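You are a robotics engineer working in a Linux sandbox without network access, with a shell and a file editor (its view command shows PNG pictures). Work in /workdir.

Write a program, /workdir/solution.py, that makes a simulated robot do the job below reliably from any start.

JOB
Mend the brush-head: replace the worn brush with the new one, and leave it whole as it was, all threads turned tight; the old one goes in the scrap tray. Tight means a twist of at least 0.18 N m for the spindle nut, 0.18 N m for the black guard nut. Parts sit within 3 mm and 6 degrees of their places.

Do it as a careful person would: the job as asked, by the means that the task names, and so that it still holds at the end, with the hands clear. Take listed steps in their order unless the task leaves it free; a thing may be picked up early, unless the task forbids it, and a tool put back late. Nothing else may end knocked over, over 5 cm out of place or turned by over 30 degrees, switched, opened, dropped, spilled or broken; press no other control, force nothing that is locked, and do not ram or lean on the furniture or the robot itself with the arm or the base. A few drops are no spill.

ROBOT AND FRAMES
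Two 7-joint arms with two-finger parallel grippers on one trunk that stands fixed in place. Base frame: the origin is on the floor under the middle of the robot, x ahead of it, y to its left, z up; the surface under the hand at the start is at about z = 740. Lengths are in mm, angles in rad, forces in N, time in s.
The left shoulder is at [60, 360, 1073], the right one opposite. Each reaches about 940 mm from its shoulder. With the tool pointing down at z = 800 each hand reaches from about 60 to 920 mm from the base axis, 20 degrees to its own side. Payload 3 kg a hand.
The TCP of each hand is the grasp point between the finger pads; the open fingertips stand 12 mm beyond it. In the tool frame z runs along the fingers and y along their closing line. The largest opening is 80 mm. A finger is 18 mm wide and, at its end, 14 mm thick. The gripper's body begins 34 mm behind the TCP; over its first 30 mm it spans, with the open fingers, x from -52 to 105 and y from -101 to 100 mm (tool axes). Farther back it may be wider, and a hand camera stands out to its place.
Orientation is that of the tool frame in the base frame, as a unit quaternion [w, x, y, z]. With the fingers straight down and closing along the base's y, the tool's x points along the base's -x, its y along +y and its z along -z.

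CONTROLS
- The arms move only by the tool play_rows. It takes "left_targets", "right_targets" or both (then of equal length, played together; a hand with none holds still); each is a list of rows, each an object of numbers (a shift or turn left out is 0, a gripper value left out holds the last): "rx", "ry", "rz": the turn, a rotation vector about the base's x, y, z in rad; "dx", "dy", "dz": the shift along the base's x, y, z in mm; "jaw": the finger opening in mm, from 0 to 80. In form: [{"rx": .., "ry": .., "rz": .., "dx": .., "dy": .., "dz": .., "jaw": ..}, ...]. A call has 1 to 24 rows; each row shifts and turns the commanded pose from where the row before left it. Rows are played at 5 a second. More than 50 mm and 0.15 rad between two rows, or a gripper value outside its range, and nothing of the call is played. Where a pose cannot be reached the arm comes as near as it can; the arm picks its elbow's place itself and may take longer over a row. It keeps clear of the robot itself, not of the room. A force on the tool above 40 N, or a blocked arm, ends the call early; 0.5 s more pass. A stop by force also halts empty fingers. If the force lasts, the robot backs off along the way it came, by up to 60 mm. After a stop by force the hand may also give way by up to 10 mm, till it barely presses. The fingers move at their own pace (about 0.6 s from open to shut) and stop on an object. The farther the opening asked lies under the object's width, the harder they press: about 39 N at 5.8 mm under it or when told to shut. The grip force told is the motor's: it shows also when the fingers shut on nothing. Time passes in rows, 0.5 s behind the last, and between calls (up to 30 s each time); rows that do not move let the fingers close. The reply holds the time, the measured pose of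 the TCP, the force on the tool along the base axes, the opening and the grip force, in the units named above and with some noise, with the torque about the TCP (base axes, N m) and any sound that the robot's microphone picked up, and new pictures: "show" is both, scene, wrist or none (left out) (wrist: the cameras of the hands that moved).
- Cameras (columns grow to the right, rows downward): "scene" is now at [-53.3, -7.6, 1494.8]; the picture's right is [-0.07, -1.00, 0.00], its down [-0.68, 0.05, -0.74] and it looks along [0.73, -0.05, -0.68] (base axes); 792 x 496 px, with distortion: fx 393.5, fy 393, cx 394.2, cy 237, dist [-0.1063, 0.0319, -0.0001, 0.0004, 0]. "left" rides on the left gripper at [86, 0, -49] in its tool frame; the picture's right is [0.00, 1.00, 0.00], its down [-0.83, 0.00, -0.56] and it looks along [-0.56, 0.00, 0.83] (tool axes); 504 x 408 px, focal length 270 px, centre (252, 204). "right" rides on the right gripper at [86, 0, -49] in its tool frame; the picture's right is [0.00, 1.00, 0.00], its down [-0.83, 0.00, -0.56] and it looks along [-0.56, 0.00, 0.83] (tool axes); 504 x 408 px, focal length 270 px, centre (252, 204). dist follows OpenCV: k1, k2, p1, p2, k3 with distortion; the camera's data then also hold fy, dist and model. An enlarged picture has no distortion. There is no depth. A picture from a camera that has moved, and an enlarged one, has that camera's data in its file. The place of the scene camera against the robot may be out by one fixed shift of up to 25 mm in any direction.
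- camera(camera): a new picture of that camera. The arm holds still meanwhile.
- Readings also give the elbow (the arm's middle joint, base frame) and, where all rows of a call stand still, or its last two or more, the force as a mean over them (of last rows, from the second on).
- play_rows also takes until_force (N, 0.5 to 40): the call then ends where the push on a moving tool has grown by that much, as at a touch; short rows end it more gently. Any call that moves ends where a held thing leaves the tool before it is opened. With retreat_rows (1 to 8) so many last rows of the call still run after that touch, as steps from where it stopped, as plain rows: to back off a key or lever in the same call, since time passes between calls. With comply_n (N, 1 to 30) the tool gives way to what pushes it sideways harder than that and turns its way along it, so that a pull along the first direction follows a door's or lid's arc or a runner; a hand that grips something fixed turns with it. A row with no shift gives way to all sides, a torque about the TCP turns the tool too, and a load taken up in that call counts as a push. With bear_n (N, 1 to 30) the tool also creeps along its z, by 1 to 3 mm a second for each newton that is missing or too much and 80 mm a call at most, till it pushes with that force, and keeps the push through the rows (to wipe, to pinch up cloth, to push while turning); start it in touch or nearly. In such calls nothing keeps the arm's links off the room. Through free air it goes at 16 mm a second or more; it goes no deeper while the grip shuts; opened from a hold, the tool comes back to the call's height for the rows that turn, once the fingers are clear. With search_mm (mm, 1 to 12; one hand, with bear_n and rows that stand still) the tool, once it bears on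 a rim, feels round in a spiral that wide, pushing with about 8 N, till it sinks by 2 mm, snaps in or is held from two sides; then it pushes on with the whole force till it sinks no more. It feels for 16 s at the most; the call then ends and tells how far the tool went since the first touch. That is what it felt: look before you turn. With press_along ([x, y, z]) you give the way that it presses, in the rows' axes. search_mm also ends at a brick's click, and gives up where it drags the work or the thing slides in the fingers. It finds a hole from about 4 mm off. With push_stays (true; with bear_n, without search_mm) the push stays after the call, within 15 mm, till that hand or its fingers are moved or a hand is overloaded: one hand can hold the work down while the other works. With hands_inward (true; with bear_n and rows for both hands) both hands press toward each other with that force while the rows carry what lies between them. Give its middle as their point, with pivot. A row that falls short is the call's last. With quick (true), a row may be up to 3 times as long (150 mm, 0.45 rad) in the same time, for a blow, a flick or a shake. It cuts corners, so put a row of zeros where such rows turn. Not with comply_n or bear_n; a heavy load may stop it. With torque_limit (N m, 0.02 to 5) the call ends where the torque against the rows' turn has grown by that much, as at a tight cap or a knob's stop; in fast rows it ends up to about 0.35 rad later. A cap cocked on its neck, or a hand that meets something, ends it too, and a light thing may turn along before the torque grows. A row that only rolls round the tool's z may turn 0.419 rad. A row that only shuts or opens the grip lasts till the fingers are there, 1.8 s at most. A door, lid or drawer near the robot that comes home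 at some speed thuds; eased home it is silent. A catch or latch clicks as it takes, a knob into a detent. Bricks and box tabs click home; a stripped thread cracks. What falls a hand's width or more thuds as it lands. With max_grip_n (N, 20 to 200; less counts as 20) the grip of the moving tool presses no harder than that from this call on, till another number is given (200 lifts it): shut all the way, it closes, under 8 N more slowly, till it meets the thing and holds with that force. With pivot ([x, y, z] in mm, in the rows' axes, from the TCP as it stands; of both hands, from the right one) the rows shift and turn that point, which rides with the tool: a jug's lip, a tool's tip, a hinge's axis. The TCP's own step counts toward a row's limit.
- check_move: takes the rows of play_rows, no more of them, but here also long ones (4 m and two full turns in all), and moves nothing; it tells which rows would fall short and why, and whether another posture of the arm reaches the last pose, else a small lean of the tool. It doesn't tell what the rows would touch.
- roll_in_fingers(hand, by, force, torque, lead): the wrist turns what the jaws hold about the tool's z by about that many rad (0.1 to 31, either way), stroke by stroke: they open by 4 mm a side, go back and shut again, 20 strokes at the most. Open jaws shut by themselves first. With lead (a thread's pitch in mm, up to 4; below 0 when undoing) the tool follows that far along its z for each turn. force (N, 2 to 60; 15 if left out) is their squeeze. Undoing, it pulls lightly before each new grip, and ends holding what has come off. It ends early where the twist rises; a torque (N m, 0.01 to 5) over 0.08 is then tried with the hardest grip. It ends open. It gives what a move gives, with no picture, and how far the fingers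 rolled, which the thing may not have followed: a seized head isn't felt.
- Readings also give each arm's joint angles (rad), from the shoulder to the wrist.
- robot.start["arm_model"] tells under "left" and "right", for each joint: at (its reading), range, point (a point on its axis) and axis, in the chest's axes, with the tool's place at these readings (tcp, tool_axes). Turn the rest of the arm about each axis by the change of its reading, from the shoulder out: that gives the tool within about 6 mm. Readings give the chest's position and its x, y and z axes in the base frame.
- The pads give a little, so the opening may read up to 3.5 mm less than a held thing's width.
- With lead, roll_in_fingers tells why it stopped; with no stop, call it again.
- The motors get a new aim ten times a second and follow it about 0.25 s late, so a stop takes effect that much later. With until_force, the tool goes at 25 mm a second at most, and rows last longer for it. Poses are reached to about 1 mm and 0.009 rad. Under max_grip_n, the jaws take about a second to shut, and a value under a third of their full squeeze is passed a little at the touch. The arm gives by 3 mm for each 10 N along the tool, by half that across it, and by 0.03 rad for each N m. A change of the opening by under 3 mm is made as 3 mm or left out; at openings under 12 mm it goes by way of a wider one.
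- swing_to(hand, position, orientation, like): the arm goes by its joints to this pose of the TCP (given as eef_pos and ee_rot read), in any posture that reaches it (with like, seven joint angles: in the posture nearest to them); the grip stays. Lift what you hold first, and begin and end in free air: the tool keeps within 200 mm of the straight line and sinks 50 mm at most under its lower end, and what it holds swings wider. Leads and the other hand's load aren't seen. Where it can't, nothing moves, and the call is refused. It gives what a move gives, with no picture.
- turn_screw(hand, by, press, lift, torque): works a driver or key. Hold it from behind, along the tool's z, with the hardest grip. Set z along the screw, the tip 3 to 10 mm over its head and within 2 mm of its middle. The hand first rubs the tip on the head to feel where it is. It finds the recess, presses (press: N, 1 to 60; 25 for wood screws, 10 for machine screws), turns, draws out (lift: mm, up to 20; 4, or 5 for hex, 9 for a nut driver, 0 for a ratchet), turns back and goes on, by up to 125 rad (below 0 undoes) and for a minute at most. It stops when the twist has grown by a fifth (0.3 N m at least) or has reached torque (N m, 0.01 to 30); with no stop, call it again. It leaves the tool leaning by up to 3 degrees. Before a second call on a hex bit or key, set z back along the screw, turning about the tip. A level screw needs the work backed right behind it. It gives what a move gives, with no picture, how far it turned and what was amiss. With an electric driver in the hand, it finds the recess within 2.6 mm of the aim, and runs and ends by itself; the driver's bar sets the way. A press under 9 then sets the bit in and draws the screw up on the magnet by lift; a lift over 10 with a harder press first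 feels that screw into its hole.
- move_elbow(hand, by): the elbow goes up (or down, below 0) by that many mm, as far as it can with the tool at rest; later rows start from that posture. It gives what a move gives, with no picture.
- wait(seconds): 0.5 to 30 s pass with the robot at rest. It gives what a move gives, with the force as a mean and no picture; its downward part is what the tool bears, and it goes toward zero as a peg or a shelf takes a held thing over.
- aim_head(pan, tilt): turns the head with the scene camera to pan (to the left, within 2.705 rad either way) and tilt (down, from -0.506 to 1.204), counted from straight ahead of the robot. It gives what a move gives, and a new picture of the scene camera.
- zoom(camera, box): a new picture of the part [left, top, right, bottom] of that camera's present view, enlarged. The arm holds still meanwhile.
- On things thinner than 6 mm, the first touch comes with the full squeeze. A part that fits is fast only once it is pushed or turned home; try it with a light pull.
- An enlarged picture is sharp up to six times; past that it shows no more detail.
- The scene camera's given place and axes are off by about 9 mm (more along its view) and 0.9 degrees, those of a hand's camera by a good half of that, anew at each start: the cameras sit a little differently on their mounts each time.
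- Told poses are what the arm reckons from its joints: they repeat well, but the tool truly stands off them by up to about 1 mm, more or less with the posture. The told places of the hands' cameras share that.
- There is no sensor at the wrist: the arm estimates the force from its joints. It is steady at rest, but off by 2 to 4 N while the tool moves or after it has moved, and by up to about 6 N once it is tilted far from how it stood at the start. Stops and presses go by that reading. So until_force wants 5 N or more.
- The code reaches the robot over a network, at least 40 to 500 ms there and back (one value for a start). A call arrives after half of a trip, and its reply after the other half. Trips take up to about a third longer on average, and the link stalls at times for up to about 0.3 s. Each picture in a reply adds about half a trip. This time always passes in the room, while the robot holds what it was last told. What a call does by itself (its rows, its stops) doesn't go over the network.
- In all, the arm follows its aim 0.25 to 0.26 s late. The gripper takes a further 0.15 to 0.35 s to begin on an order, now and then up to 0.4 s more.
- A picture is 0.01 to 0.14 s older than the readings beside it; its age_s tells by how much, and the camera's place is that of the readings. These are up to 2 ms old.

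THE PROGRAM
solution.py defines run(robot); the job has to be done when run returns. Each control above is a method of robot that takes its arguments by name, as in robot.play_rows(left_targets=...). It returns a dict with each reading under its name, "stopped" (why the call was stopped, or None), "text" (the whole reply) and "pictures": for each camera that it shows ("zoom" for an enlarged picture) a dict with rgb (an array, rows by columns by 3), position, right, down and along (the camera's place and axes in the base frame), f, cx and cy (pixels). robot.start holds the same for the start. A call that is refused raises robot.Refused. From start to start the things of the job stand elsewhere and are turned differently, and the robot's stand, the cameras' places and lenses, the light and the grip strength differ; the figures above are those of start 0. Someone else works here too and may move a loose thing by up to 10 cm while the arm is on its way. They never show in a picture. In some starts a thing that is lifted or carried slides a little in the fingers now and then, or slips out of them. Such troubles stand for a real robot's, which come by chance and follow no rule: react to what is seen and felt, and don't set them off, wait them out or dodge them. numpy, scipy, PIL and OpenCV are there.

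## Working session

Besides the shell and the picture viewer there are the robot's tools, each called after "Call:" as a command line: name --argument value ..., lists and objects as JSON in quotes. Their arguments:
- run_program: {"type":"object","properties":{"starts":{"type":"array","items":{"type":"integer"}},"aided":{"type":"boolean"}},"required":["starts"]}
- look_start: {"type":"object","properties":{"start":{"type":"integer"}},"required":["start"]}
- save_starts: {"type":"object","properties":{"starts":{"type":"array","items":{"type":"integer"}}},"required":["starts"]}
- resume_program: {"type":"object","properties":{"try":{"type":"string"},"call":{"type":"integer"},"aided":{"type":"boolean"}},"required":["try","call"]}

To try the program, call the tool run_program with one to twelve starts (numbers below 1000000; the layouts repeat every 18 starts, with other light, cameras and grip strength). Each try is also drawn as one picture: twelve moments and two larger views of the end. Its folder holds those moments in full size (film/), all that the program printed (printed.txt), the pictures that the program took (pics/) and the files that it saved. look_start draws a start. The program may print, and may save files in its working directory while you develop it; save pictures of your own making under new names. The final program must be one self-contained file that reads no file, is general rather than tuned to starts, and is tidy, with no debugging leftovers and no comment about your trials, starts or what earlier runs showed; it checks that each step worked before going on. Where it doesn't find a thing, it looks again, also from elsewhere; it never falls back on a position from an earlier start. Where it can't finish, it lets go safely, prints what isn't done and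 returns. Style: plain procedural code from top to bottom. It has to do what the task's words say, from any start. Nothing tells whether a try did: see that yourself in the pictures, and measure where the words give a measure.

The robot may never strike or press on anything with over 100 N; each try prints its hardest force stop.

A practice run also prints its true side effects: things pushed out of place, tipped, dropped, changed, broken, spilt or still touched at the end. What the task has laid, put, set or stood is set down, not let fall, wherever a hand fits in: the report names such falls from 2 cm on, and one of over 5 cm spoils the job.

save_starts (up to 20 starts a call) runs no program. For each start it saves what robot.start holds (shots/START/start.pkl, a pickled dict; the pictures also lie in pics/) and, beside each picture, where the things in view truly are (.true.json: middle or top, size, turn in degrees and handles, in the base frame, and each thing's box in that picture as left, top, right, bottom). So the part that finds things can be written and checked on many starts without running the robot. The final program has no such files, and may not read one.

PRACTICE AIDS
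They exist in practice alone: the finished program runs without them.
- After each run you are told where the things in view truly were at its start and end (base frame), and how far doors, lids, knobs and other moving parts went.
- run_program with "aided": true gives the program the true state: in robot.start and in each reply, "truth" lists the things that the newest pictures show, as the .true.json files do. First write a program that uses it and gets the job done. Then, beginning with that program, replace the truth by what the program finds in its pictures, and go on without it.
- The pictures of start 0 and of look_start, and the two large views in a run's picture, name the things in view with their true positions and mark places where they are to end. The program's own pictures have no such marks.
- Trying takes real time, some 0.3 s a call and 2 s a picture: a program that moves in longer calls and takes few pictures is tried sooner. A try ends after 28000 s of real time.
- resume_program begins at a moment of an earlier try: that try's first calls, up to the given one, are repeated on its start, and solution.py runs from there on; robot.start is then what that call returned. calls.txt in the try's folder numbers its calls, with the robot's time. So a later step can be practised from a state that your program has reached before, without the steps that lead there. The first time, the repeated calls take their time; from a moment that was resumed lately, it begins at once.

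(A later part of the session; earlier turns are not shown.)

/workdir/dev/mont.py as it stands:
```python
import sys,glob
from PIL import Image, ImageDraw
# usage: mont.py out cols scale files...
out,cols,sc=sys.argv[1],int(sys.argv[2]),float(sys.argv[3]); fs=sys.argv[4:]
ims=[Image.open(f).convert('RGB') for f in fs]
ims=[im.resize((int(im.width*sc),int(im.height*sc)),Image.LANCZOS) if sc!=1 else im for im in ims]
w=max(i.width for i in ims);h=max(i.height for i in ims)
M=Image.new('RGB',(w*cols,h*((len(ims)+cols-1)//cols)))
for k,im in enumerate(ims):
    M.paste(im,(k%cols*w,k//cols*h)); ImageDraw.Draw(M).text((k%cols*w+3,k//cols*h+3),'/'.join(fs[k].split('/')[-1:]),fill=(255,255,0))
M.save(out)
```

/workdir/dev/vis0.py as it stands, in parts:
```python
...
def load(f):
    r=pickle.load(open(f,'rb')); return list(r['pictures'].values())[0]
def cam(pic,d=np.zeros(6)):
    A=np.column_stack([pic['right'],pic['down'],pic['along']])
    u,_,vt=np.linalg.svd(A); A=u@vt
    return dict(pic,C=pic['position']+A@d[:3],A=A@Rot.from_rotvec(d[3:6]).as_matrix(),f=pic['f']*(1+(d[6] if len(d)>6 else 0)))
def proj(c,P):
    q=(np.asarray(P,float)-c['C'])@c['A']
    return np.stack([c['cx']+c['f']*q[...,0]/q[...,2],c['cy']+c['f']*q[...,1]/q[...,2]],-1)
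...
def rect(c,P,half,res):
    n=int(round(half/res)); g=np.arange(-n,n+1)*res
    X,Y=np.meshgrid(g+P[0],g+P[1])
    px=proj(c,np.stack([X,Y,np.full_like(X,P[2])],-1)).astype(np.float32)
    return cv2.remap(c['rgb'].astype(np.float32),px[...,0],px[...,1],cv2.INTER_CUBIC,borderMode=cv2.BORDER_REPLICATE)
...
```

View /tmp/m1.png

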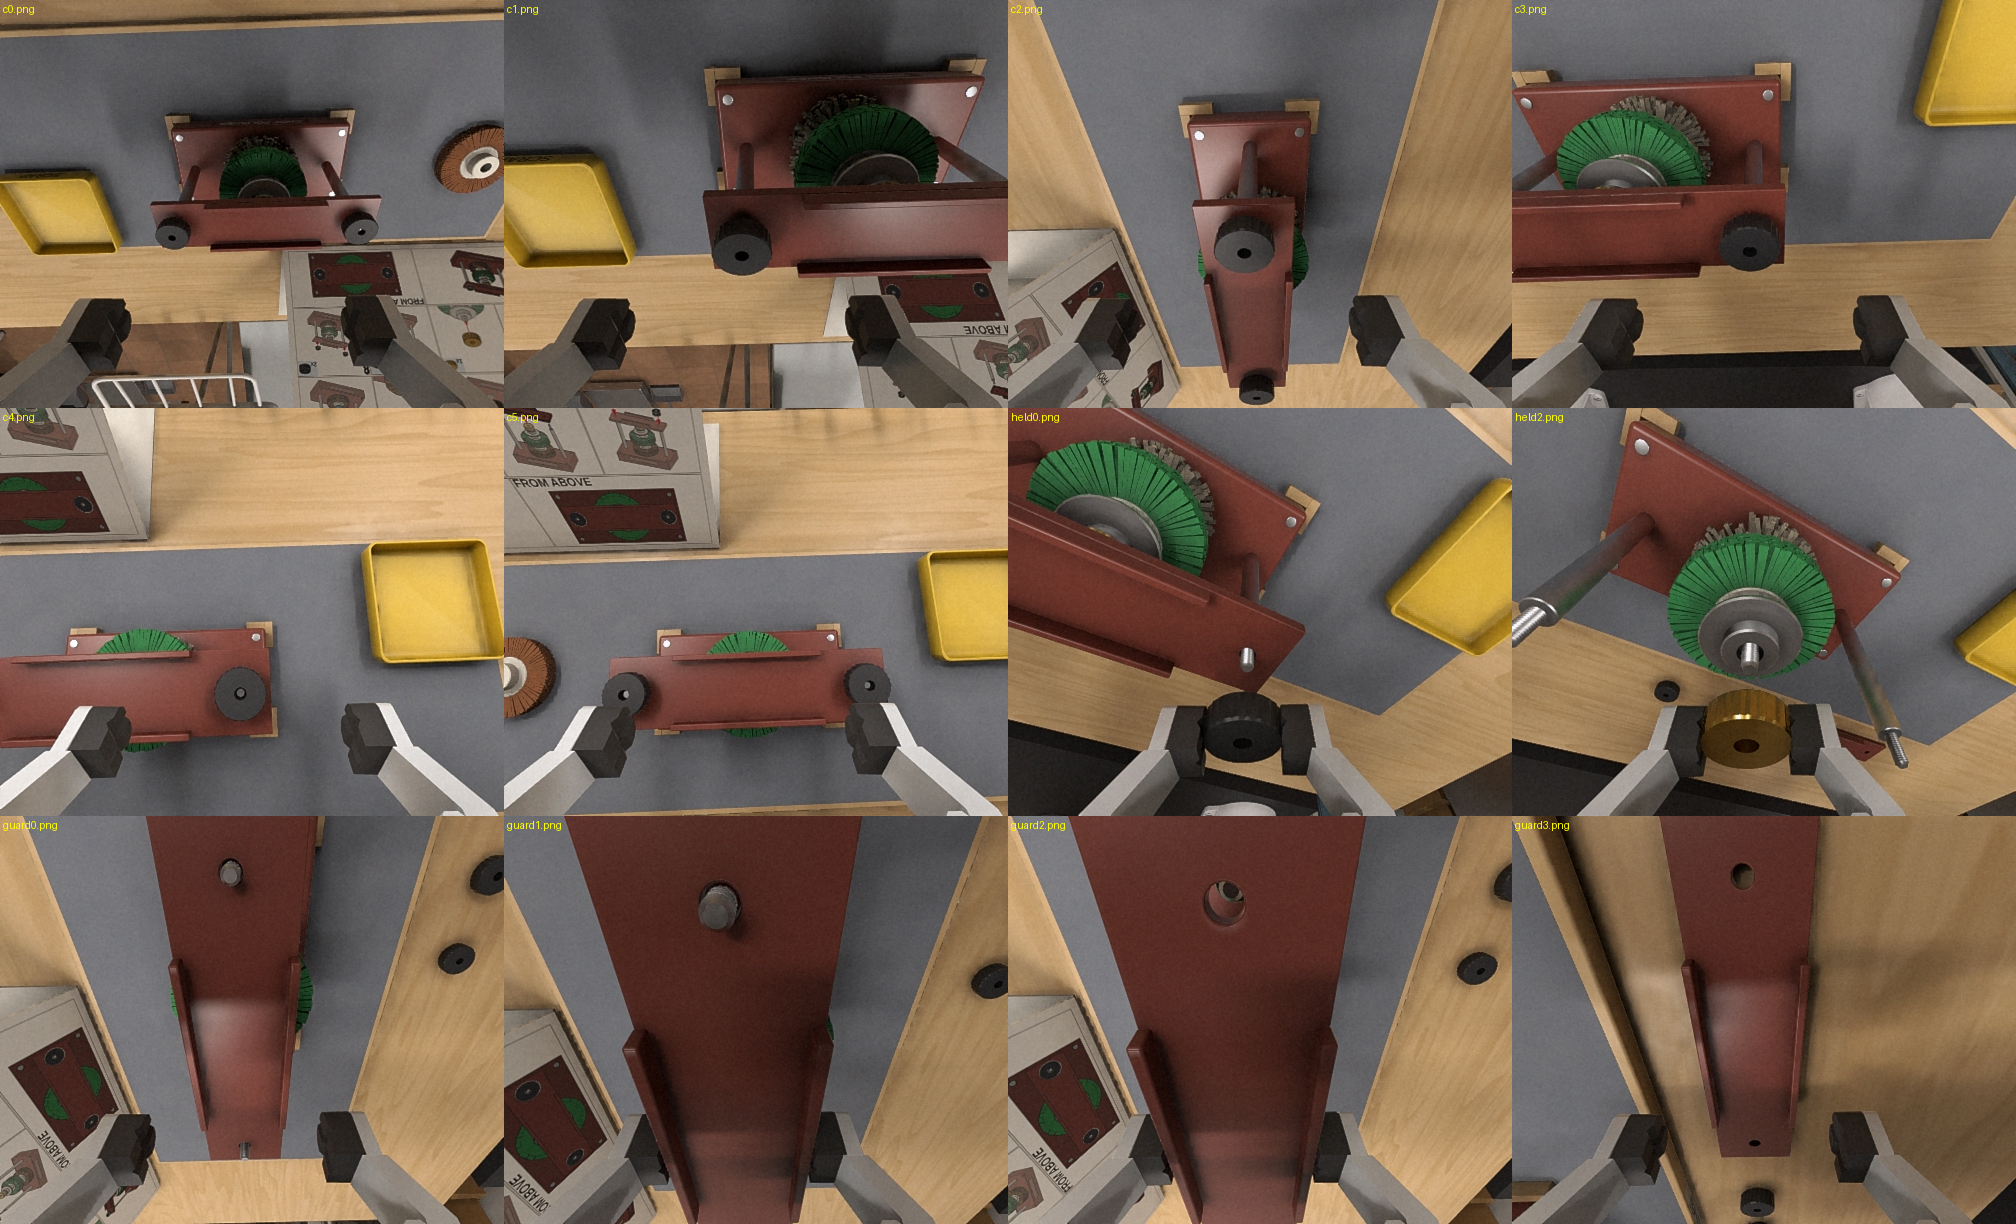

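View /tmp/m2.png

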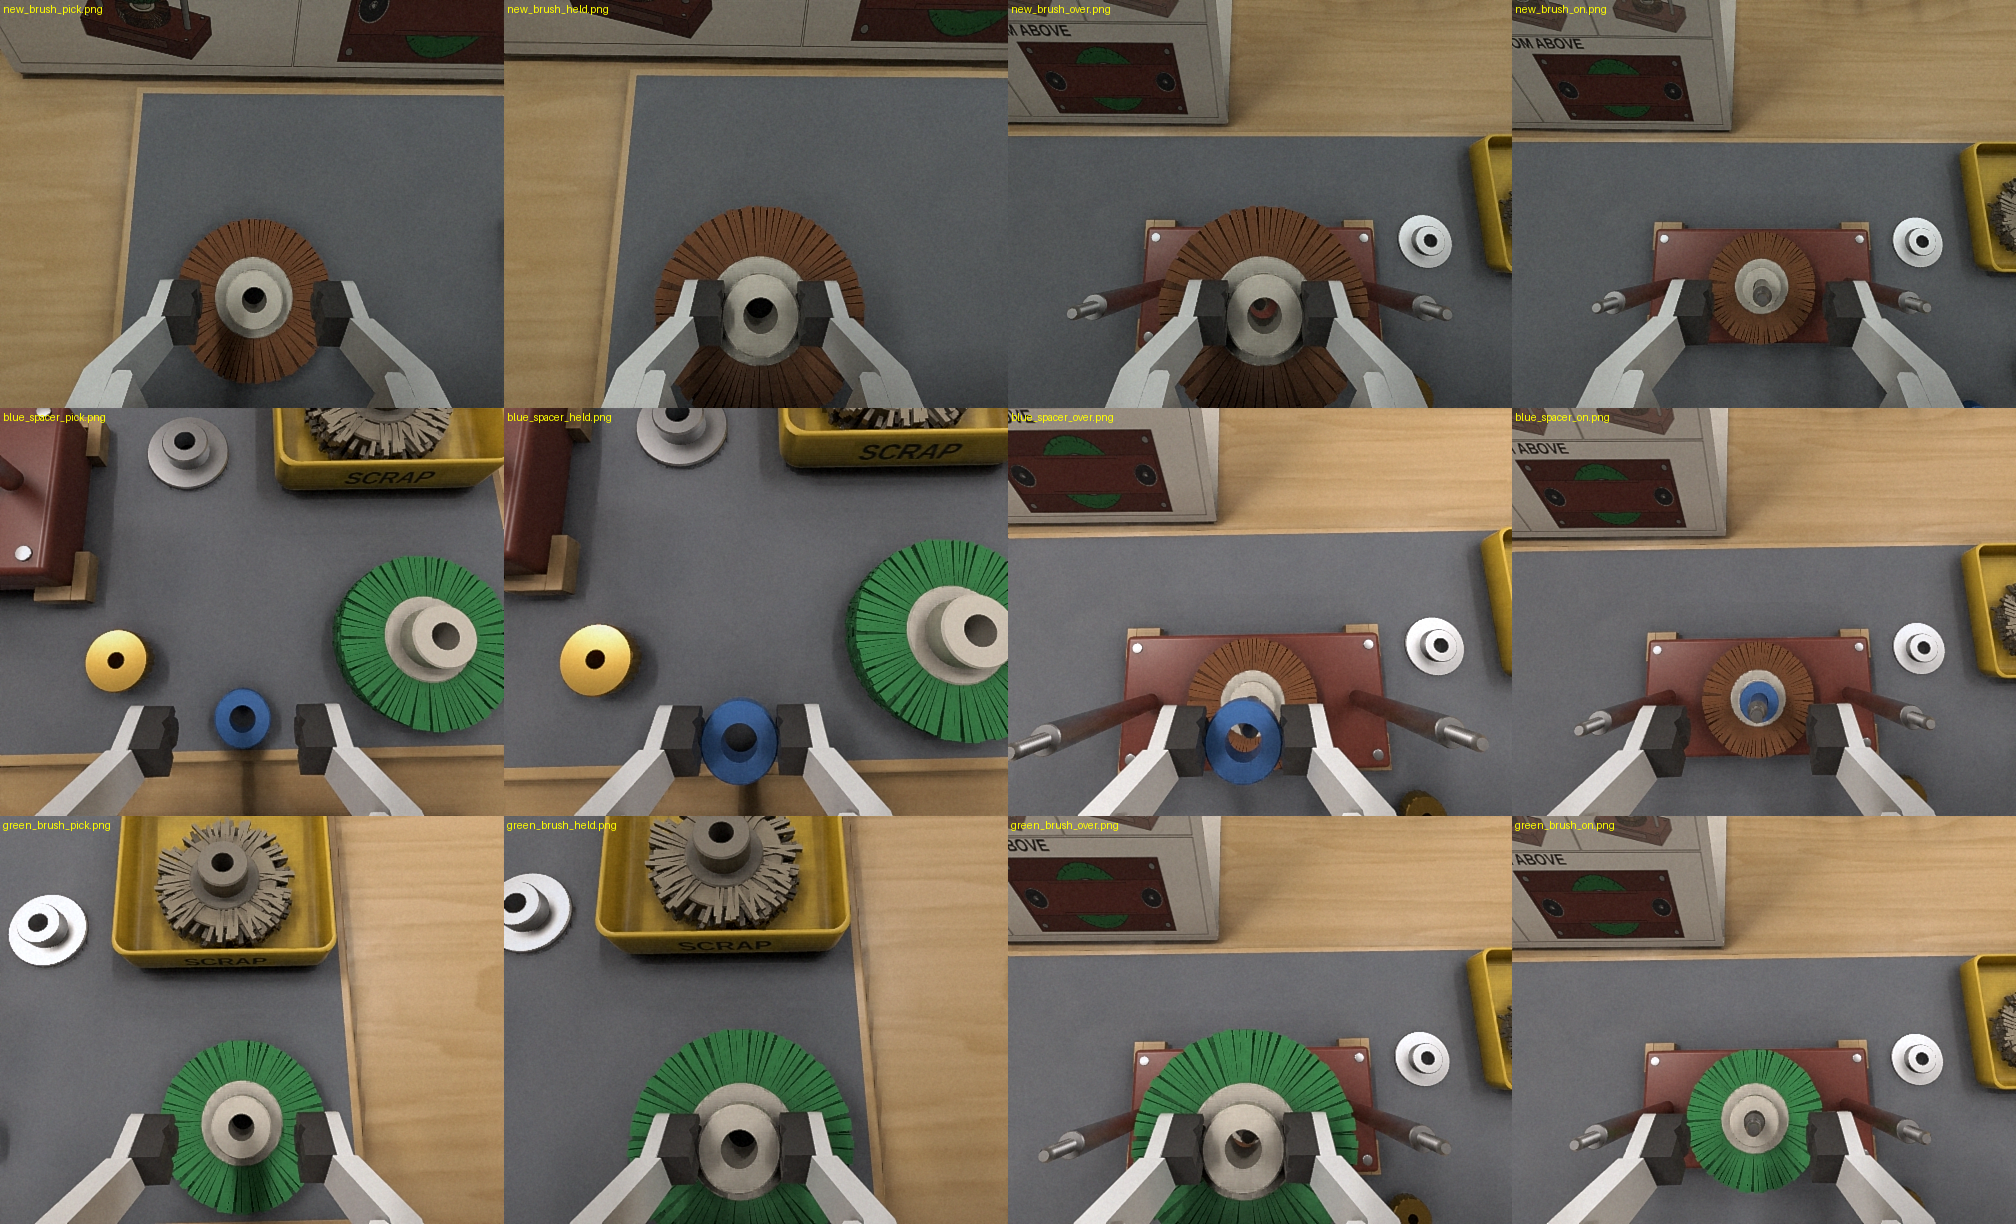

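View /tmp/m3.png

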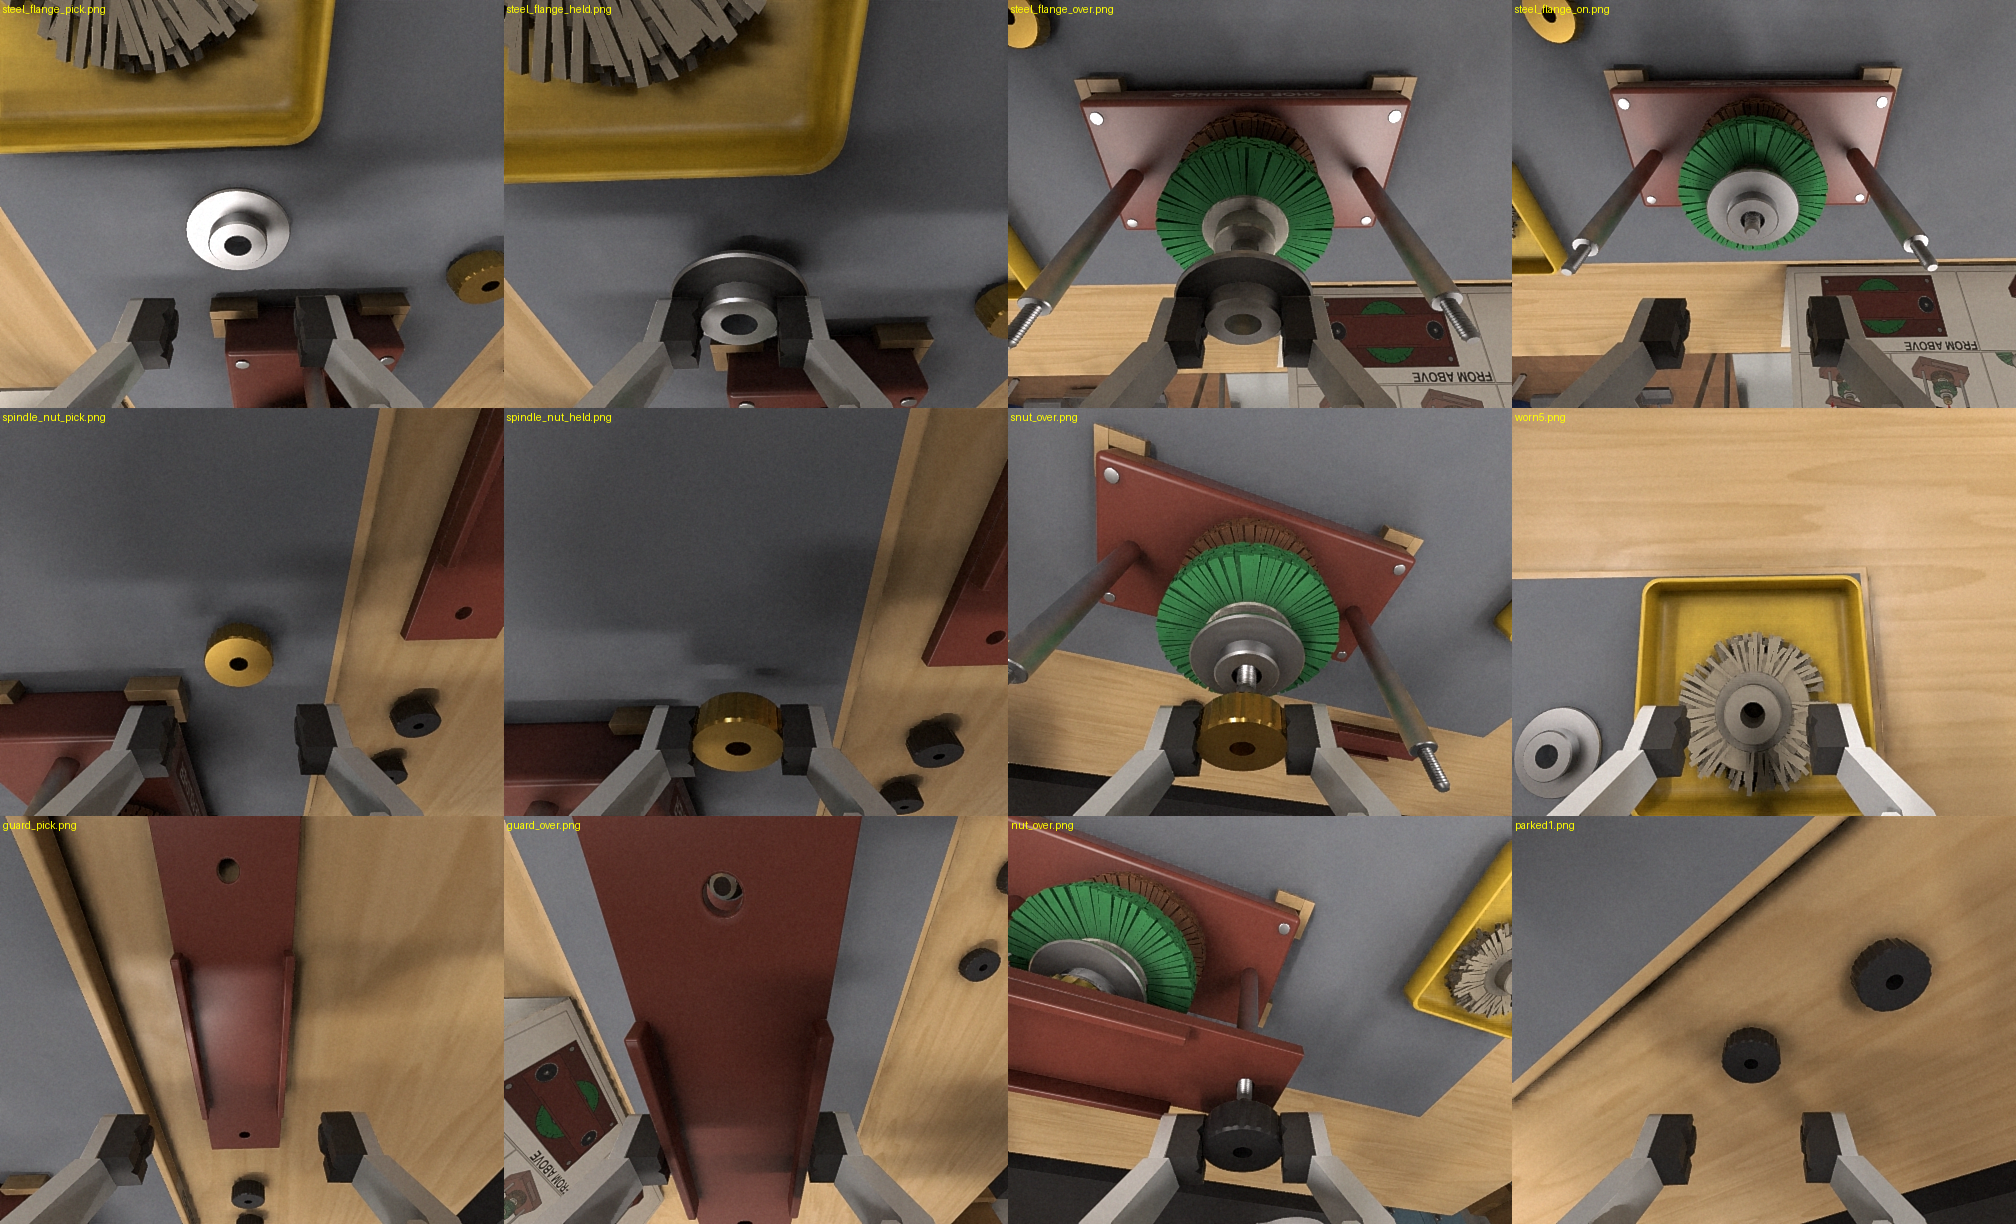

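```bash
cd /workdir; cat > dev/ik.py <<'E'
import pickle,json,glob,numpy as np
from scipy.spatial.transform import Rotation as Rot
from scipy.optimize import least_squares
np.set_printoptions(suppress=True,precision=2,linewidth=200)
st=pickle.load(open('shots/0/start.pkl','rb')); M=st['arm_model']
R0=np.diag([-1.,1,-1])
def RR(yaw,lean): return Rot.from_euler('ZY',[yaw,lean]).as_matrix()@R0
def layout(n):
    T={}
    for t in json.load(open(f'shots/{n}/pics/000_scene.true.json'))['things']: T.setdefault(t['name'],t)
    g=T.get('brush guard') or T['green brush']
    return np.array(g['centre'][:2]),np.radians(g['yaw']+90),T.get('new brush',{}).get('centre'),T.get('scrap tray',{}).get('top')
if __name__=='__main__':
    print(M['right'])
    for n in range(18):
        c,psi,nb,tr=layout(n); U=np.array([np.sin(psi),-np.cos(psi)]); V=np.array([np.cos(psi),np.sin(psi)])
        d=lambda p,s: round(float(np.hypot(p[0]-60,p[1]-360*s)))
        print(n,c,round(np.degrees(psi)),'spindle L/R',d(c,1),d(c,-1),'postL',d(c-78*U,1),d(c-78*U,-1),'postR',d(c+78*U,1),d(c+78*U,-1),'new',nb and (nb[:2],np.round([(nb[:2]-c)@U,(nb[:2]-c)@V]),d(nb,1)),'tray',tr and (tr[:2],d(tr,-1)))
E
python dev/ik.py; grep -n "elbow" -r runs/008_start2/printed.txt | head; sed -n 1,80p runs/008_start2/solution.py | tail -5; sed -n 80,200p runs/008_start2/solution.py
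```

```text
{'at': [0.08988, -0.42062, 0.07487, 2.28411, 0.03142, 1.27723, 0.14957], 'range': [[-2.86234, 2.86234], [-1.72788, 1.72788], [-2.86234, 2.86234], [0.10472, 3.03687], [-2.86234, 2.86234], [-0.57596, 3.12414], [-3.64774, 2.07694]], 'point': [[60.0, -360.0, 0.0], [60.0, -360.0, 0.0], [-68.5, -371.6, 288.5], [5.7, -358.7, 322.0], [392.4, -298.0, 289.9], [392.4, -298.0, 289.9], [479.5, -285.0, 182.9]], 'axis': [[0.0, 0.0, 1.0], [-0.0898, 0.996, 0.0], [-0.4067, -0.0366, 0.9128], [-0.1575, 0.987, -0.0305], [0.9466, 0.1421, -0.2894], [-0.1486, 0.9889, -0.0005], [0.0001, -0.0005, -1.0]], 'slides': [False, False, False, False, False, False, False], 'tcp': [479.5, -285.0, 82.9], 'tool_axes': [[-1.0, 0.0004, -0.0001], [0.0004, 1.0, -0.0005], [0.0001, -0.0005, -1.0]]}
0 [659. -37.] -3 spindle L/R 719 681 postL 682 724 postR 761 643 new ([684.0, 192.0], array([-230.,   13.]), 646) tray ([718.0, -320.0], 659)
1 [762.  11.] 14 spindle L/R 784 794 postL 736 816 postR 837 779 new ([756.0, 250.0], array([-233.,   52.]), 705) tray ([901.0, -243.0], 849)
2 [626.  10.] 1 spindle L/R 665 676 postL 627 721 postR 711 638 new ([630.0, 284.0], array([-274.,    9.]), 575) tray ([708.0, -268.0], 654)
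3 [721.  73.] 13 spindle L/R 721 790 postL 677 820 postR 770 767 new ([728.0, 309.0], array([-228.,   60.]), 670) tray ([859.0, -182.0], 819)
4 [ 691. -112.] -10 spindle L/R 788 678 postL 756 722 postR 826 641 new ([762.0, 113.0], array([-234.,   31.]), 744) tray ([718.0, -400.0], 659)
5 [663. -16.] -8 spindle L/R 711 694 postL 683 744 postR 746 649 new ([764.0, 274.0], array([-301.,   60.]), 709) tray ([700.0, -304.0], 642)
6 [686. -15.] -7 spindle L/R 730 715 postL 702 763 postR 765 672 new ([756.0, 294.0], array([-315.,   32.]), 699) tray ([726.0, -302.0], 669)
7 [625.  72.] 0 spindle L/R 634 711 postL 603 761 postR 673 667 new ([651.0, 370.0], array([-298.,   26.]), 591) tray ([699.0, -208.0], 657)
8 [631. -67.] -4 spindle L/R 713 642 postL 674 685 postR 758 605 new ([663.0, 134.0], array([-203.,   18.]), 644) tray ([687.0, -351.0], 627)
9 [668. -17.] -6 spindle L/R 715 698 postL 685 746 postR 753 656 new ([739.0, 243.0], array([-266.,   43.]), 689) tray ([715.0, -303.0], 657)
10 [684.  65.] 7 spindle L/R 690 755 postL 652 794 postR 735 723 new ([742.0, 249.0], array([-176.,   80.]), 691) tray ([792.0, -204.0], 748)
11 [783.  45.] 12 spindle L/R 789 829 postL 746 855 postR 836 809 new ([758.0, 248.0], array([-204.,   18.]), 707) tray ([916.0, -212.0], 869)
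12 [704.  89.] 12 spindle L/R 699 785 postL 657 819 postR 746 758 new ([667.0, 386.0], array([-298.,   26.]), 608) tray ([835.0, -170.0], 798)
13 [720.  75.] 7 spindle L/R 719 790 postL 683 828 postR 761 759 new ([715.0, 243.0], array([-167.,   16.]), 665) tray ([827.0, -195.0], 785)
14 [652. -47.] -3 spindle L/R 718 670 postL 681 713 postR 762 633 new ([726.0, 122.0], array([-173.,   65.]), 707) tray ([712.0, -330.0], 653)
15 [710.  29.] -7 spindle L/R 729 758 postL 707 808 postR 760 712 new ([820.0, 251.0], array([-234.,   82.]), 768) tray ([750.0, -258.0], 697)
16 [706. -27.] -6 spindle L/R 753 727 postL 724 772 postR 789 687 new ([755.0, 279.0], array([-309.,   17.]), 700) tray ([752.0, -313.0], 694)
17 [651. -61.] -7 spindle L/R 726 662 postL 692 709 postR 766 622 new ([731.0, 111.0], array([-180.,   58.]), 716) tray ([690.0, -348.0], 630)
        S.p[h]=S.p[h]
        if k>=n-3:
            z=pose(S.r,h)[0][2]
            go(h,up(h,3),tag='pull')
            if pose(S.r,h)[0][2]-z>2.3: break
            if pose(S.r,h)[0][2]-z>2.3: break
            go(h,up(h,-3),tag=None)
        play(h,[{'jaw':wide}]+plan(h,up(h,8))+plan(h,None,y0,astep=.41)+plan(h,up(h,-8+pitch*.75)),None)
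    show(S.r,name)

def park(h,p,yaw,wide,top=935):
    go(h,[*S.p[h][:2],top],step=15,tag=None)
    go(h,[p[0],p[1],top],yaw,tag=None); free(h)
    go(h,p+[0,0,8],tag=None)
    go(h,p+[0,0,-5],step=3,until_force=6,tag='setdown')
    jaw(h,wide,tag=None)
    go(h,up(h,45),tag=None)
def insert(h,z0,z1,name,wide=44,off=(0,0)):
    go(h,[*S.p[h][:2],940],tag=None)
    go(h,W(off[0],off[1],940),tag=None); free(h)
    go(h,W(off[0],off[1],z0),tag=None); free(h); snap(h,name+'_over')
    go(h,W(off[0],off[1],z1-4),step=5,until_force=7,tag='insert')
    jaw(h,wide,tag=None); show(S.r,name)
    go(h,[*S.p[h][:2],930],tag=None); snap(h,name+'_on')
def pick(h,p,yaw,lean,name,wide=44):
    go(h,[*S.p[h][:2],940],tag=None)
    go(h,[p[0],p[1],940],yaw,lean,jaw=wide,tag=None); free(h)
    go(h,p+[0,0,40],tag=None); free(h); snap(h,name+'_pick')
    go(h,p+[0,0,0],step=12,tag=None)
    jaw(h,0,max_grip_n=40,tag='grip '+name)
    go(h,up(h,20),step=10,tag=None); snap(h,name+'_held'); show(S.r,name)
def run(robot):
    init(robot); h='right'
    frame([626,10],rad(1)); back=S.psi+rad(180)
    go(h,W(0,0,830.5),step=12)
    jaw(h,0); 
    go(h,up(h,75),step=10); snap(h,'spacer4'); show(S.r,'blue spacer')
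    park(h,W(195,-120,768.5),back,44,top=940); snap(h,'spacer5'); show(S.r,'blue spacer')
    go(h,up(h,130))
    go(h,W(0,0,930)); free(h)
    go(h,W(0,0,870)); free(h); snap(h,'worn1')
    go(h,W(0,0,818.5),step=12)
    jaw(h,0); 
    go(h,up(h,105),step=10); snap(h,'worn4'); show(S.r,'worn brush')
    park(h,W(279,65,789),back,44,top=940); snap(h,'worn5'); show(S.r,'worn brush')
    go(h,up(h,130)); go(h,[520,-330,1000])
    h='left'
    pick(h,np.array([630,284,784.5]),S.psi-rad(180),rad(45),'new brush')
    insert(h,914,818.5,'new brush',off=(1.5,1.5))
    go(h,[520,400,1000])
    h='right'
    pick(h,np.array(tr(snap('scene','s1'),'blue spacer')[0]['centre'])+[0,0,10.5],back,rad(45),'blue spacer')
    insert(h,898,830.5,'blue spacer',off=(-2,0))
    pick(h,np.array([550,-281,784.5]),back,rad(45),'green brush')
    insert(h,914,858.5,'green brush',off=(0,3))
    pick(h,np.array([669,-149,768.5]),rad(90),0,'steel flange')
    go(h,up(h,150)); go(h,None,S.psi)
    insert(h,898,870.5,'steel flange')
    pick(h,np.array([538,-122,765.5]),rad(90),0,'spindle nut')
    go(h,up(h,150)); go(h,W(0,0,935),rad(200)); free(h)
    go(h,W(0,0,895)); free(h); snap(h,'snut_over')
```

```bash
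cd /workdir; cat >> dev/ik.py <<'E'
def fk(h,q):
    m=M[h]; p=np.array(m['tcp'],float); R=np.array(m['tool_axes']).T; el=np.array(m['point'][3],float)
    for i in range(6,-1,-1):
        Q=Rot.from_rotvec(np.array(m['axis'][i])*(q[i]-m['at'][i])).as_matrix(); o=np.array(m['point'][i])
        p=o+Q@(p-o); R=Q@R
        if i<3: el=o+Q@(el-o)
    return p+[0,0,1073],R,el+[0,0,1073]
def ik(h,p,yaw,lean,j3=0):
    R=RR(yaw,lean); s=1 if h=='left' else -1; m=M[h]
    q=np.array(m['at']); q[0]=np.arctan2(p[1]-360*s,p[0]-60); q[6]=q[0]+s*yaw; q[1]=.4;q[3]=1.4
    def f(q):
        P,Q,_=fk(h,q); return np.r_[(P-p)/300,Rot.from_matrix(Q@R.T).as_rotvec(),q[2]-j3]
    r=least_squares(f,q); return r.x,np.linalg.norm(r.fun[:3])*300
E
cat > /tmp/q.py <<'E'
import sys; sys.path.insert(0,'dev')
from ik import *
print(M['left']['at'],M['left']['axis'],M['left']['range'])
L=np.radians(48)
for n in range(18):
    c,psi,nb,tr=layout(n); U=np.array([np.sin(psi),-np.cos(psi)]); V=np.array([np.cos(psi),np.sin(psi)])
    out=[]
    for h,s in (('left',1),('right',-1)):
        for nm,p in (('sp',[*c,818]),('hi',[*c,950]),('park',[*(c-105*V),784])):
            q,e=ik(h,np.array(p),psi-s*np.pi,L); out.append(f'{h[0]}{nm} {q[4]:.1f},{q[5]:.1f},{q[6]:.1f}'+('!' if e>1 else ''))
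    q,e=ik('left',np.array([*nb[:2],784]),psi-np.pi,L); out.append(f'new {q[4]:.1f},{q[5]:.1f},{q[6]:.1f}')
    q,e=ik('right',np.array([*tr[:2],790]),psi+np.pi,L); out.append(f'tray {q[4]:.1f},{q[5]:.1f},{q[6]:.1f}')
    print(n,' | '.join(out))
E
python /tmp/q.py
```

```text
[0.11135, -0.19373, 0.09774, 2.1951, 0.02094, 1.139, 0.19757] [[0.0, 0.0, -1.0], [0.111, 0.9938, 0.0], [0.1913, -0.0214, -0.9813], [0.2058, 0.9784, 0.0188], [-0.8905, 0.1792, 0.4182], [0.1972, 0.9804, -0.0003], [-0.0003, 0.0004, 1.0]] [[-2.86234, 2.86234], [-1.72788, 1.72788], [-2.86234, 2.86234], [0.10472, 3.03687], [-2.86234, 2.86234], [-0.57596, 3.12414], [-3.64774, 2.07694]]
0 lsp 1.6,-0.6,-4.1 | lhi 2.0,-0.6,-4.7 | lpark 1.2,-0.7,-3.6 | rsp -1.9,0.4,-0.8 | rhi -1.6,0.4,-1.2 | rpark -2.0,0.6,-0.5 | new 0.4,-0.7,-3.2 | tray 0.2,-0.6,-3.2
1 lsp 2.2,-0.8,-4.8! | lhi 2.3,-0.9,-5.0! | lpark 2.0,-0.8,-4.4 | rsp 2.2,-0.4,-5.1 | rhi 2.6,-0.6,-5.6 | rpark 0.6,-0.6,-3.4 | new 1.0,-0.5,-3.6 | tray -0.7,-0.2,-2.6
2 lsp 1.3,-0.6,-3.8 | lhi 1.8,-0.6,-4.3 | lpark -0.6,1.2,-2.2 | rsp -1.9,0.4,-0.8 | rhi -1.6,0.4,-1.2 | rpark -2.0,0.6,-0.5 | new 0.2,-0.8,-3.1 | tray 0.2,-0.6,-3.2
3 lsp 1.8,-0.6,-4.3 | lhi 2.1,-0.7,-4.7 | lpark 1.5,-0.7,-3.8 | rsp 2.2,-0.5,-5.1 | rhi 2.5,-0.7,-5.4 | rpark 1.0,-0.6,-3.6 | new 0.6,-0.6,-3.4 | tray -0.0,-0.2,-3.1
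4 lsp 2.3,-0.6,-5.1! | lhi 2.5,-0.8,-5.3! | lpark 1.3,-0.6,-3.8 | rsp -1.9,0.4,-0.8 | rhi -1.6,0.4,-1.2 | rpark -2.0,0.6,-0.5 | new 0.5,-0.4,-3.4 | tray 0.2,-0.6,-3.2
5 lsp 1.2,-0.5,-3.8 | lhi 1.9,-0.5,-4.6 | lpark 0.9,-0.7,-3.4 | rsp -1.7,0.5,-0.9 | rhi -1.4,0.5,-1.2 | rpark -1.8,0.6,-0.6 | new -0.0,-0.5,-3.1 | tray 0.4,-0.7,-3.2
6 lsp 1.4,-0.5,-4.0 | lhi 2.0,-0.5,-4.8 | lpark 1.0,-0.7,-3.4 | rsp 1.8,-0.6,-4.3 | rhi -1.4,0.5,-1.3 | rpark -1.8,0.6,-0.7 | new -0.1,-0.6,-3.1 | tray 0.4,-0.6,-3.3
7 lsp 1.0,-0.6,-3.5 | lhi 1.5,-0.5,-4.1 | lpark -0.6,1.1,-2.3 | rsp -1.7,0.5,-0.9 | rhi -1.4,0.5,-1.3 | rpark -1.8,0.6,-0.7 | new -0.0,-0.8,-3.1 | tray 0.5,-0.6,-3.3
8 lsp 1.6,-0.6,-4.2 | lhi 2.0,-0.6,-4.6 | lpark -0.6,1.1,-2.2 | rsp -2.0,0.4,-0.7 | rhi -1.6,0.4,-1.1 | rpark -2.1,0.6,-0.5 | new 0.6,-0.7,-3.3 | tray 0.2,-0.7,-3.2
9 lsp 1.3,-0.5,-3.9 | lhi 1.9,-0.5,-4.6 | lpark 1.0,-0.7,-3.4 | rsp -1.8,0.5,-0.9 | rhi -1.5,0.5,-1.2 | rpark -1.9,0.6,-0.6 | new 0.1,-0.6,-3.2 | tray 0.4,-0.6,-3.2
10 lsp 1.5,-0.6,-3.9 | lhi 1.9,-0.6,-4.5 | lpark -0.6,1.1,-2.2 | rsp 1.8,-0.5,-4.5 | rhi -1.4,0.3,-1.4 | rpark -2.0,0.5,-0.7 | new 0.6,-0.6,-3.4 | tray 0.3,-0.4,-3.3
11 lsp 2.2,-0.7,-4.9! | lhi 2.4,-0.9,-5.1! | lpark 1.8,-0.7,-4.2 | rsp 2.4,-0.5,-5.3! | rhi -1.1,0.2,-1.9 | rpark 1.0,-0.5,-3.7 | new 0.9,-0.5,-3.6 | tray 0.5,-0.0,-3.7
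12 lsp 1.6,-0.6,-4.1 | lhi -1.5,0.5,-1.2 | lpark -1.9,0.6,-0.6 | rsp 2.2,-0.5,-5.0 | rhi -1.3,0.3,-1.6 | rpark -2.1,0.4,-0.7 | new 0.3,-0.8,-3.2 | tray 0.1,-0.3,-3.2
13 lsp 1.6,-0.6,-4.1 | lhi 2.0,-0.6,-4.7 | lpark 1.2,-0.7,-3.6 | rsp 2.3,-0.6,-5.1! | rhi -1.3,0.3,-1.6 | rpark 1.3,-0.6,-3.8 | new 0.6,-0.6,-3.3 | tray 0.4,-0.3,-3.4
14 lsp 1.6,-0.6,-4.2 | lhi 2.0,-0.6,-4.7 | lpark 1.3,-0.7,-3.6 | rsp -1.9,0.4,-0.8 | rhi -1.6,0.4,-1.2 | rpark -2.1,0.6,-0.5 | new 0.7,-0.5,-3.5 | tray 0.2,-0.7,-3.2
15 lsp 1.1,-0.5,-3.8 | lhi 2.0,-0.4,-4.7 | lpark 0.8,-0.7,-3.3 | rsp 2.2,-0.8,-4.9! | rhi -1.3,0.5,-1.4 | rpark -1.7,0.6,-0.8 | new 0.1,-0.4,-3.2 | tray 0.6,-0.5,-3.4
16 lsp 1.7,-0.5,-4.4 | lhi 2.2,-0.6,-5.0 | lpark 1.1,-0.6,-3.6 | rsp 1.8,-0.6,-4.3 | rhi -1.4,0.4,-1.3 | rpark -1.9,0.5,-0.7 | new 0.0,-0.6,-3.2 | tray 0.4,-0.6,-3.3
17 lsp 1.6,-0.5,-4.1 | lhi 2.0,-0.6,-4.7 | lpark 1.2,-0.7,-3.5 | rsp -1.9,0.5,-0.8 | rhi -1.6,0.4,-1.2 | rpark -2.0,0.6,-0.5 | new 0.6,-0.5,-3.4 | tray 0.3,-0.7,-3.2
```

```bash
cd /workdir; cat > /tmp/q.py <<'E'
import sys; sys.path.insert(0,'dev')
from ik import *
def ikA(h,p,yaw,lean):
    s=1 if h=='left' else -1; m=M[h]
    q=np.array(m['at']); q[0]=np.arctan2(p[1]-360*s,p[0]-60)*-s; q[6]=q[0]+s*yaw; q[1]=.4;q[3]=1.4
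    for l in np.linspace(0,lean,7):
        R=RR(yaw,l); pp=p+ (R[:,2]-RR(yaw,lean)[:,2])*180
        def f(q):
            P,Q,_=fk(h,q); return np.r_[(P-pp)/300,Rot.from_matrix(Q@R.T).as_rotvec(),q[2]]
        r=least_squares(f,q,max_nfev=30); q=r.x
    return q,np.linalg.norm(r.fun[:3])*300
L=np.radians(48)
for z in (780,950):
  print('z',z,'cols: azimuth off radial 10,20,30,45,60,80; j4,j5,j6')
  for d in (450,550,650,750,820,870,900):
    out=[]
    for off in (10,20,30,45,60,80):
        q,e=ikA('right',np.array([60+d,-360,z]),np.pi-np.radians(off),L); out.append(f'{q[3]:.1f},{q[4]:.1f},{q[5]:.1f}'+('!' if e>1 else ' '))
    print(d,' | '.join(out))
print('top-down')
for z in (753,880,905,950,1000):
    print(z,[(d,round(ikA('right',np.array([60+d,-360,z]),0,0)[0][3],2)) for d in (760,780,790,800,806)])
for z in (905,950):
  for off in (0,45,60,75):
    print(z,off,[(l,round(ikA('right',np.array([60+812,-360,z]),np.radians(off),-np.radians(l))[0][3],2)) for l in (5,8,12,15)])
E
time python /tmp/q.py
```

```text
z 780 cols: azimuth off radial 10,20,30,45,60,80; j4,j5,j6
450 2.7,0.2,-1.1  | 2.7,0.5,-1.1  | 2.6,0.7,-1.0  | 2.5,1.2,-0.9  | 2.5,-1.7,0.8  | 2.4,-1.3,0.9 
550 2.4,0.3,-0.9  | 2.4,0.5,-0.9  | 2.2,-2.3,0.5  | 2.2,-1.9,0.6  | 2.2,-1.6,0.8  | 2.1,-1.2,0.9 
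650 1.8,-2.7,0.3  | 1.9,-2.4,0.4  | 1.9,-2.1,0.5  | 1.9,-1.7,0.6  | 1.8,-1.4,0.8  | 1.7,-1.1,1.0 
750 1.4,-2.3,0.1  | 1.5,-2.0,0.2  | 1.5,-1.8,0.4  | 1.5,-1.5,0.6  | 1.4,-1.2,0.8  | 1.2,-1.0,1.1 
820 1.1,-1.6,0.1  | 1.2,-1.6,0.2  | 1.2,-1.5,0.4  | 1.2,-1.3,0.6  | 1.0,-1.1,0.9  | 0.4,-0.9,1.3!
870 0.9,-1.0,0.1  | 0.9,-1.1,0.3  | 0.8,-1.1,0.4  | 0.6,-1.0,0.7  | 0.4,-0.9,1.0! | 0.4,-0.9,1.2!
900 0.4,-0.5,0.3! | 0.4,-0.7,0.4! | 0.4,-0.9,0.5! | 0.4,-0.9,0.7! | 0.4,-0.9,0.9! | 0.4,-0.9,1.2!
z 950 cols: azimuth off radial 10,20,30,45,60,80; j4,j5,j6
450 2.6,-2.6,0.2  | 2.7,-2.2,0.3  | 2.7,-1.9,0.4  | 2.7,-1.6,0.6  | 2.6,-1.3,0.8  | 2.5,-1.0,1.1 
550 2.3,-2.5,0.1  | 2.4,-2.1,0.3  | 2.4,-1.8,0.4  | 2.4,-1.5,0.6  | 2.3,-1.3,0.8  | 2.2,-1.0,1.1 
650 2.0,-2.2,0.1  | 2.0,-1.9,0.2  | 2.1,-1.7,0.4  | 2.1,-1.4,0.6  | 2.0,-1.2,0.8  | 1.8,-1.0,1.1 
750 1.7,-1.6,0.1  | 1.7,-1.5,0.2  | 1.7,-1.4,0.4  | 1.7,-1.2,0.6  | 1.6,-1.1,0.9  | 1.3,-0.9,1.2 
820 1.5,-1.0,0.1  | 1.5,-1.2,0.3  | 1.4,-1.2,0.4  | 1.3,-1.1,0.7  | 1.2,-1.0,1.0  | 0.4,-0.8,1.5 
870 1.2,-0.7,0.2  | 1.2,-0.9,0.3  | 1.1,-1.0,0.5  | 1.0,-0.9,0.8  | 0.4,-0.9,1.2  | 0.4,-0.9,1.4!
900 1.0,-0.5,0.3  | 1.0,-0.7,0.4  | 0.9,-0.8,0.6  | 0.4,-0.8,0.9! | 0.4,-0.9,1.1! | 0.4,-0.9,1.3!
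top-down
753 [(760, np.float64(1.12)), (780, np.float64(0.92)), (790, np.float64(0.77)), (800, np.float64(0.47)), (806, np.float64(0.47))]
880 [(760, np.float64(1.2)), (780, np.float64(1.02)), (790, np.float64(0.91)), (800, np.float64(0.75)), (806, np.float64(0.58))]
905 [(760, np.float64(1.19)), (780, np.float64(1.01)), (790, np.float64(0.9)), (800, np.float64(0.73)), (806, np.float64(0.52))]
950 [(760, np.float64(1.16)), (780, np.float64(0.97)), (790, np.float64(0.84)), (800, np.float64(0.63)), (806, np.float64(0.47))]
1000 [(760, np.float64(1.09)), (780, np.float64(0.87)), (790, np.float64(0.7)), (800, np.float64(0.47)), (806, np.float64(0.47))]
905 0 [(5, np.float64(0.84)), (8, np.float64(0.97)), (12, np.float64(1.11)), (15, np.float64(1.19))]
905 45 [(5, np.float64(0.75)), (8, np.float64(0.87)), (12, np.float64(0.98)), (15, np.float64(1.05))]
905 60 [(5, np.float64(0.66)), (8, np.float64(0.77)), (12, np.float64(0.88)), (15, np.float64(0.93))]
905 75 [(5, np.float64(0.47)), (8, np.float64(0.59)), (12, np.float64(0.69)), (15, np.float64(0.74))]
950 0 [(5, np.float64(0.79)), (8, np.float64(0.94)), (12, np.float64(1.08)), (15, np.float64(1.17))]
950 45 [(5, np.float64(0.67)), (8, np.float64(0.82)), (12, np.float64(0.95)), (15, np.float64(1.03))]
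950 60 [(5, np.float64(0.47)), (8, np.float64(0.7)), (12, np.float64(0.83)), (15, np.float64(0.9))]
950 75 [(5, np.float64(0.47)), (8, np.float64(0.47)), (12, np.float64(0.35)), (15, np.float64(0.66))]
real	0m14.046s
user	0m14.139s
sys	0m0.073s
```

```bash
cd /workdir; cat > /tmp/q.py <<'E'
import sys; sys.path.insert(0,'dev')
from ik import *
from vis0 import *
import os
for n in sorted(map(int,os.listdir('shots'))):
    st=pickle.load(open(f'shots/{n}/start.pkl','rb')); c,psi,nb,tr=layout(n%18); U=np.array([np.sin(psi),-np.cos(psi)]); V=np.array([np.cos(psi),np.sin(psi)])
    out=[]
    for h,s in (('left',-1),('right',1)):
        v=cam(st['pictures'][h])
        for nm,P in (('mat',[*(c+s*200*U-100*V),752]),('tab',[*(c+s*200*U-200*V),740])):
            px=proj(v,P)
            if 10<px[0]<490 and 10<px[1]<280:
                m=np.median(rect(v,np.array(P),20,2).reshape(-1,3),0); out.append(f'{h[0]}{nm} {m[1]:.0f} {np.log(m[0]/m[1]):+.2f} {np.log(m[2]/m[1]):+.2f}')
    print(n,st['pictures']['left']['f'],st['pictures']['right']['f'],' | '.join(out))
print({k:type(v) for k,v in st['pictures']['scene'].items()}, st.keys())
E
python /tmp/q.py; python dev/mont.py /tmp/m1.png 6 .6 shots/{0,1,3,4,5,6,7,8,9,11,12,13}/pics/000_{left,right}.png
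```

```text
0 270.5 270.5 lmat 100 +0.01 -0.02 | ltab 144 +0.21 -0.40 | rmat 98 +0.01 -0.03 | rtab 140 +0.21 -0.41
1 270.5 270.5 lmat 106 -0.02 +0.05 | ltab 152 +0.19 -0.33 | rmat 82 +0.03 +0.01 | rtab 118 +0.23 -0.35
2 270.5 270.5 rmat 95 +0.00 +0.03
3 270.5 270.5 lmat 94 +0.03 -0.05 | rmat 92 +0.01 -0.03 | rtab 125 +0.23 -0.42
4 270.5 270.5 lmat 115 +0.03 -0.05 | ltab 165 +0.23 -0.41 | rmat 110 +0.06 -0.04 | rtab 147 +0.26 -0.41
5 270.5 270.5 lmat 119 +0.04 -0.06 | ltab 169 +0.23 -0.39
6 270.5 270.5 lmat 84 +0.00 +0.06 | ltab 126 +0.21 -0.32 | rmat 87 +0.02 +0.04 | rtab 120 +0.24 -0.35
7 270.5 270.5 lmat 96 +0.03 -0.03 | ltab 125 +0.25 -0.42
8 270.5 270.5 lmat 117 +0.01 +0.04 | ltab 163 +0.21 -0.33 | rmat 112 -0.03 +0.03
9 270.5 270.5 lmat 110 +0.05 -0.02 | ltab 155 +0.25 -0.38 | rmat 103 -0.02 +0.04
10 270.5 270.5 lmat 117 -0.02 +0.04 | ltab 167 +0.18 -0.31 | rmat 105 -0.01 +0.03 | rtab 143 +0.20 -0.34
11 270.5 270.5 lmat 104 +0.03 -0.05 | ltab 150 +0.23 -0.42 | rmat 101 +0.01 -0.05 | rtab 141 +0.20 -0.42
12 270.5 270.5 lmat 101 +0.02 -0.01 | rmat 97 +0.00 -0.00 | rtab 141 +0.20 -0.38
13 270.5 270.5 lmat 100 -0.01 +0.03 | rmat 100 +0.01 +0.04 | rtab 139 +0.22 -0.32
14 270.5 270.5 lmat 94 -0.07 +0.04 | rmat 105 -0.04 +0.03
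15 270.5 270.5 lmat 106 -0.04 +0.03 | ltab 156 +0.18 -0.34 | rmat 98 -0.04 +0.04 | rtab 138 +0.18 -0.34
16 270.5 270.5 lmat 115 -0.01 +0.02 | ltab 173 +0.19 -0.34 | rmat 96 -0.01 +0.00 | rtab 135 +0.20 -0.38
17 270.5 270.5 lmat 93 -0.07 +0.00 | rmat 89 +0.01 -0.04
19 270.5 270.5 lmat 121 -0.05 +0.02 | ltab 158 +0.16 -0.35 | rmat 100 -0.05 +0.04 | rtab 141 +0.15 -0.31
29 270.5 270.5 lmat 112 -0.01 +0.09 | ltab 152 +0.20 -0.27 | rmat 111 +0.01 +0.03 | rtab 159 +0.20 -0.29
47 270.5 270.5 lmat 103 +0.01 -0.02 | ltab 151 +0.20 -0.38 | rmat 98 +0.04 -0.04 | rtab 137 +0.24 -0.41
{'position': <class 'numpy.ndarray'>, 'right': <class 'numpy.ndarray'>, 'down': <class 'numpy.ndarray'>, 'along': <class 'numpy.ndarray'>, 'f': <class 'float'>, 'cx': <class 'float'>, 'cy': <class 'float'>, 'fy': <class 'float'>, 'dist': <class 'numpy.ndarray'>, 'model': <class 'str'>, 'age_s': <class 'float'>, 'rgb': <class 'numpy.ndarray'>} dict_keys(['stopped', 'text', 'time_s', 'left_eef_pos', 'left_ee_rot', 'left_ft_force', 'left_wrist_torque', 'left_width', 'left_finger_force', 'left_joint angles', 'left_elbow', 'right_eef_pos', 'right_ee_rot', 'right_ft_force', 'right_wrist_torque', 'right_width', 'right_finger_force', 'right_joint angles', 'right_elbow', 'chest position', 'chest axes', 'head pan, tilt', 'pictures', 'arm_model'])
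```

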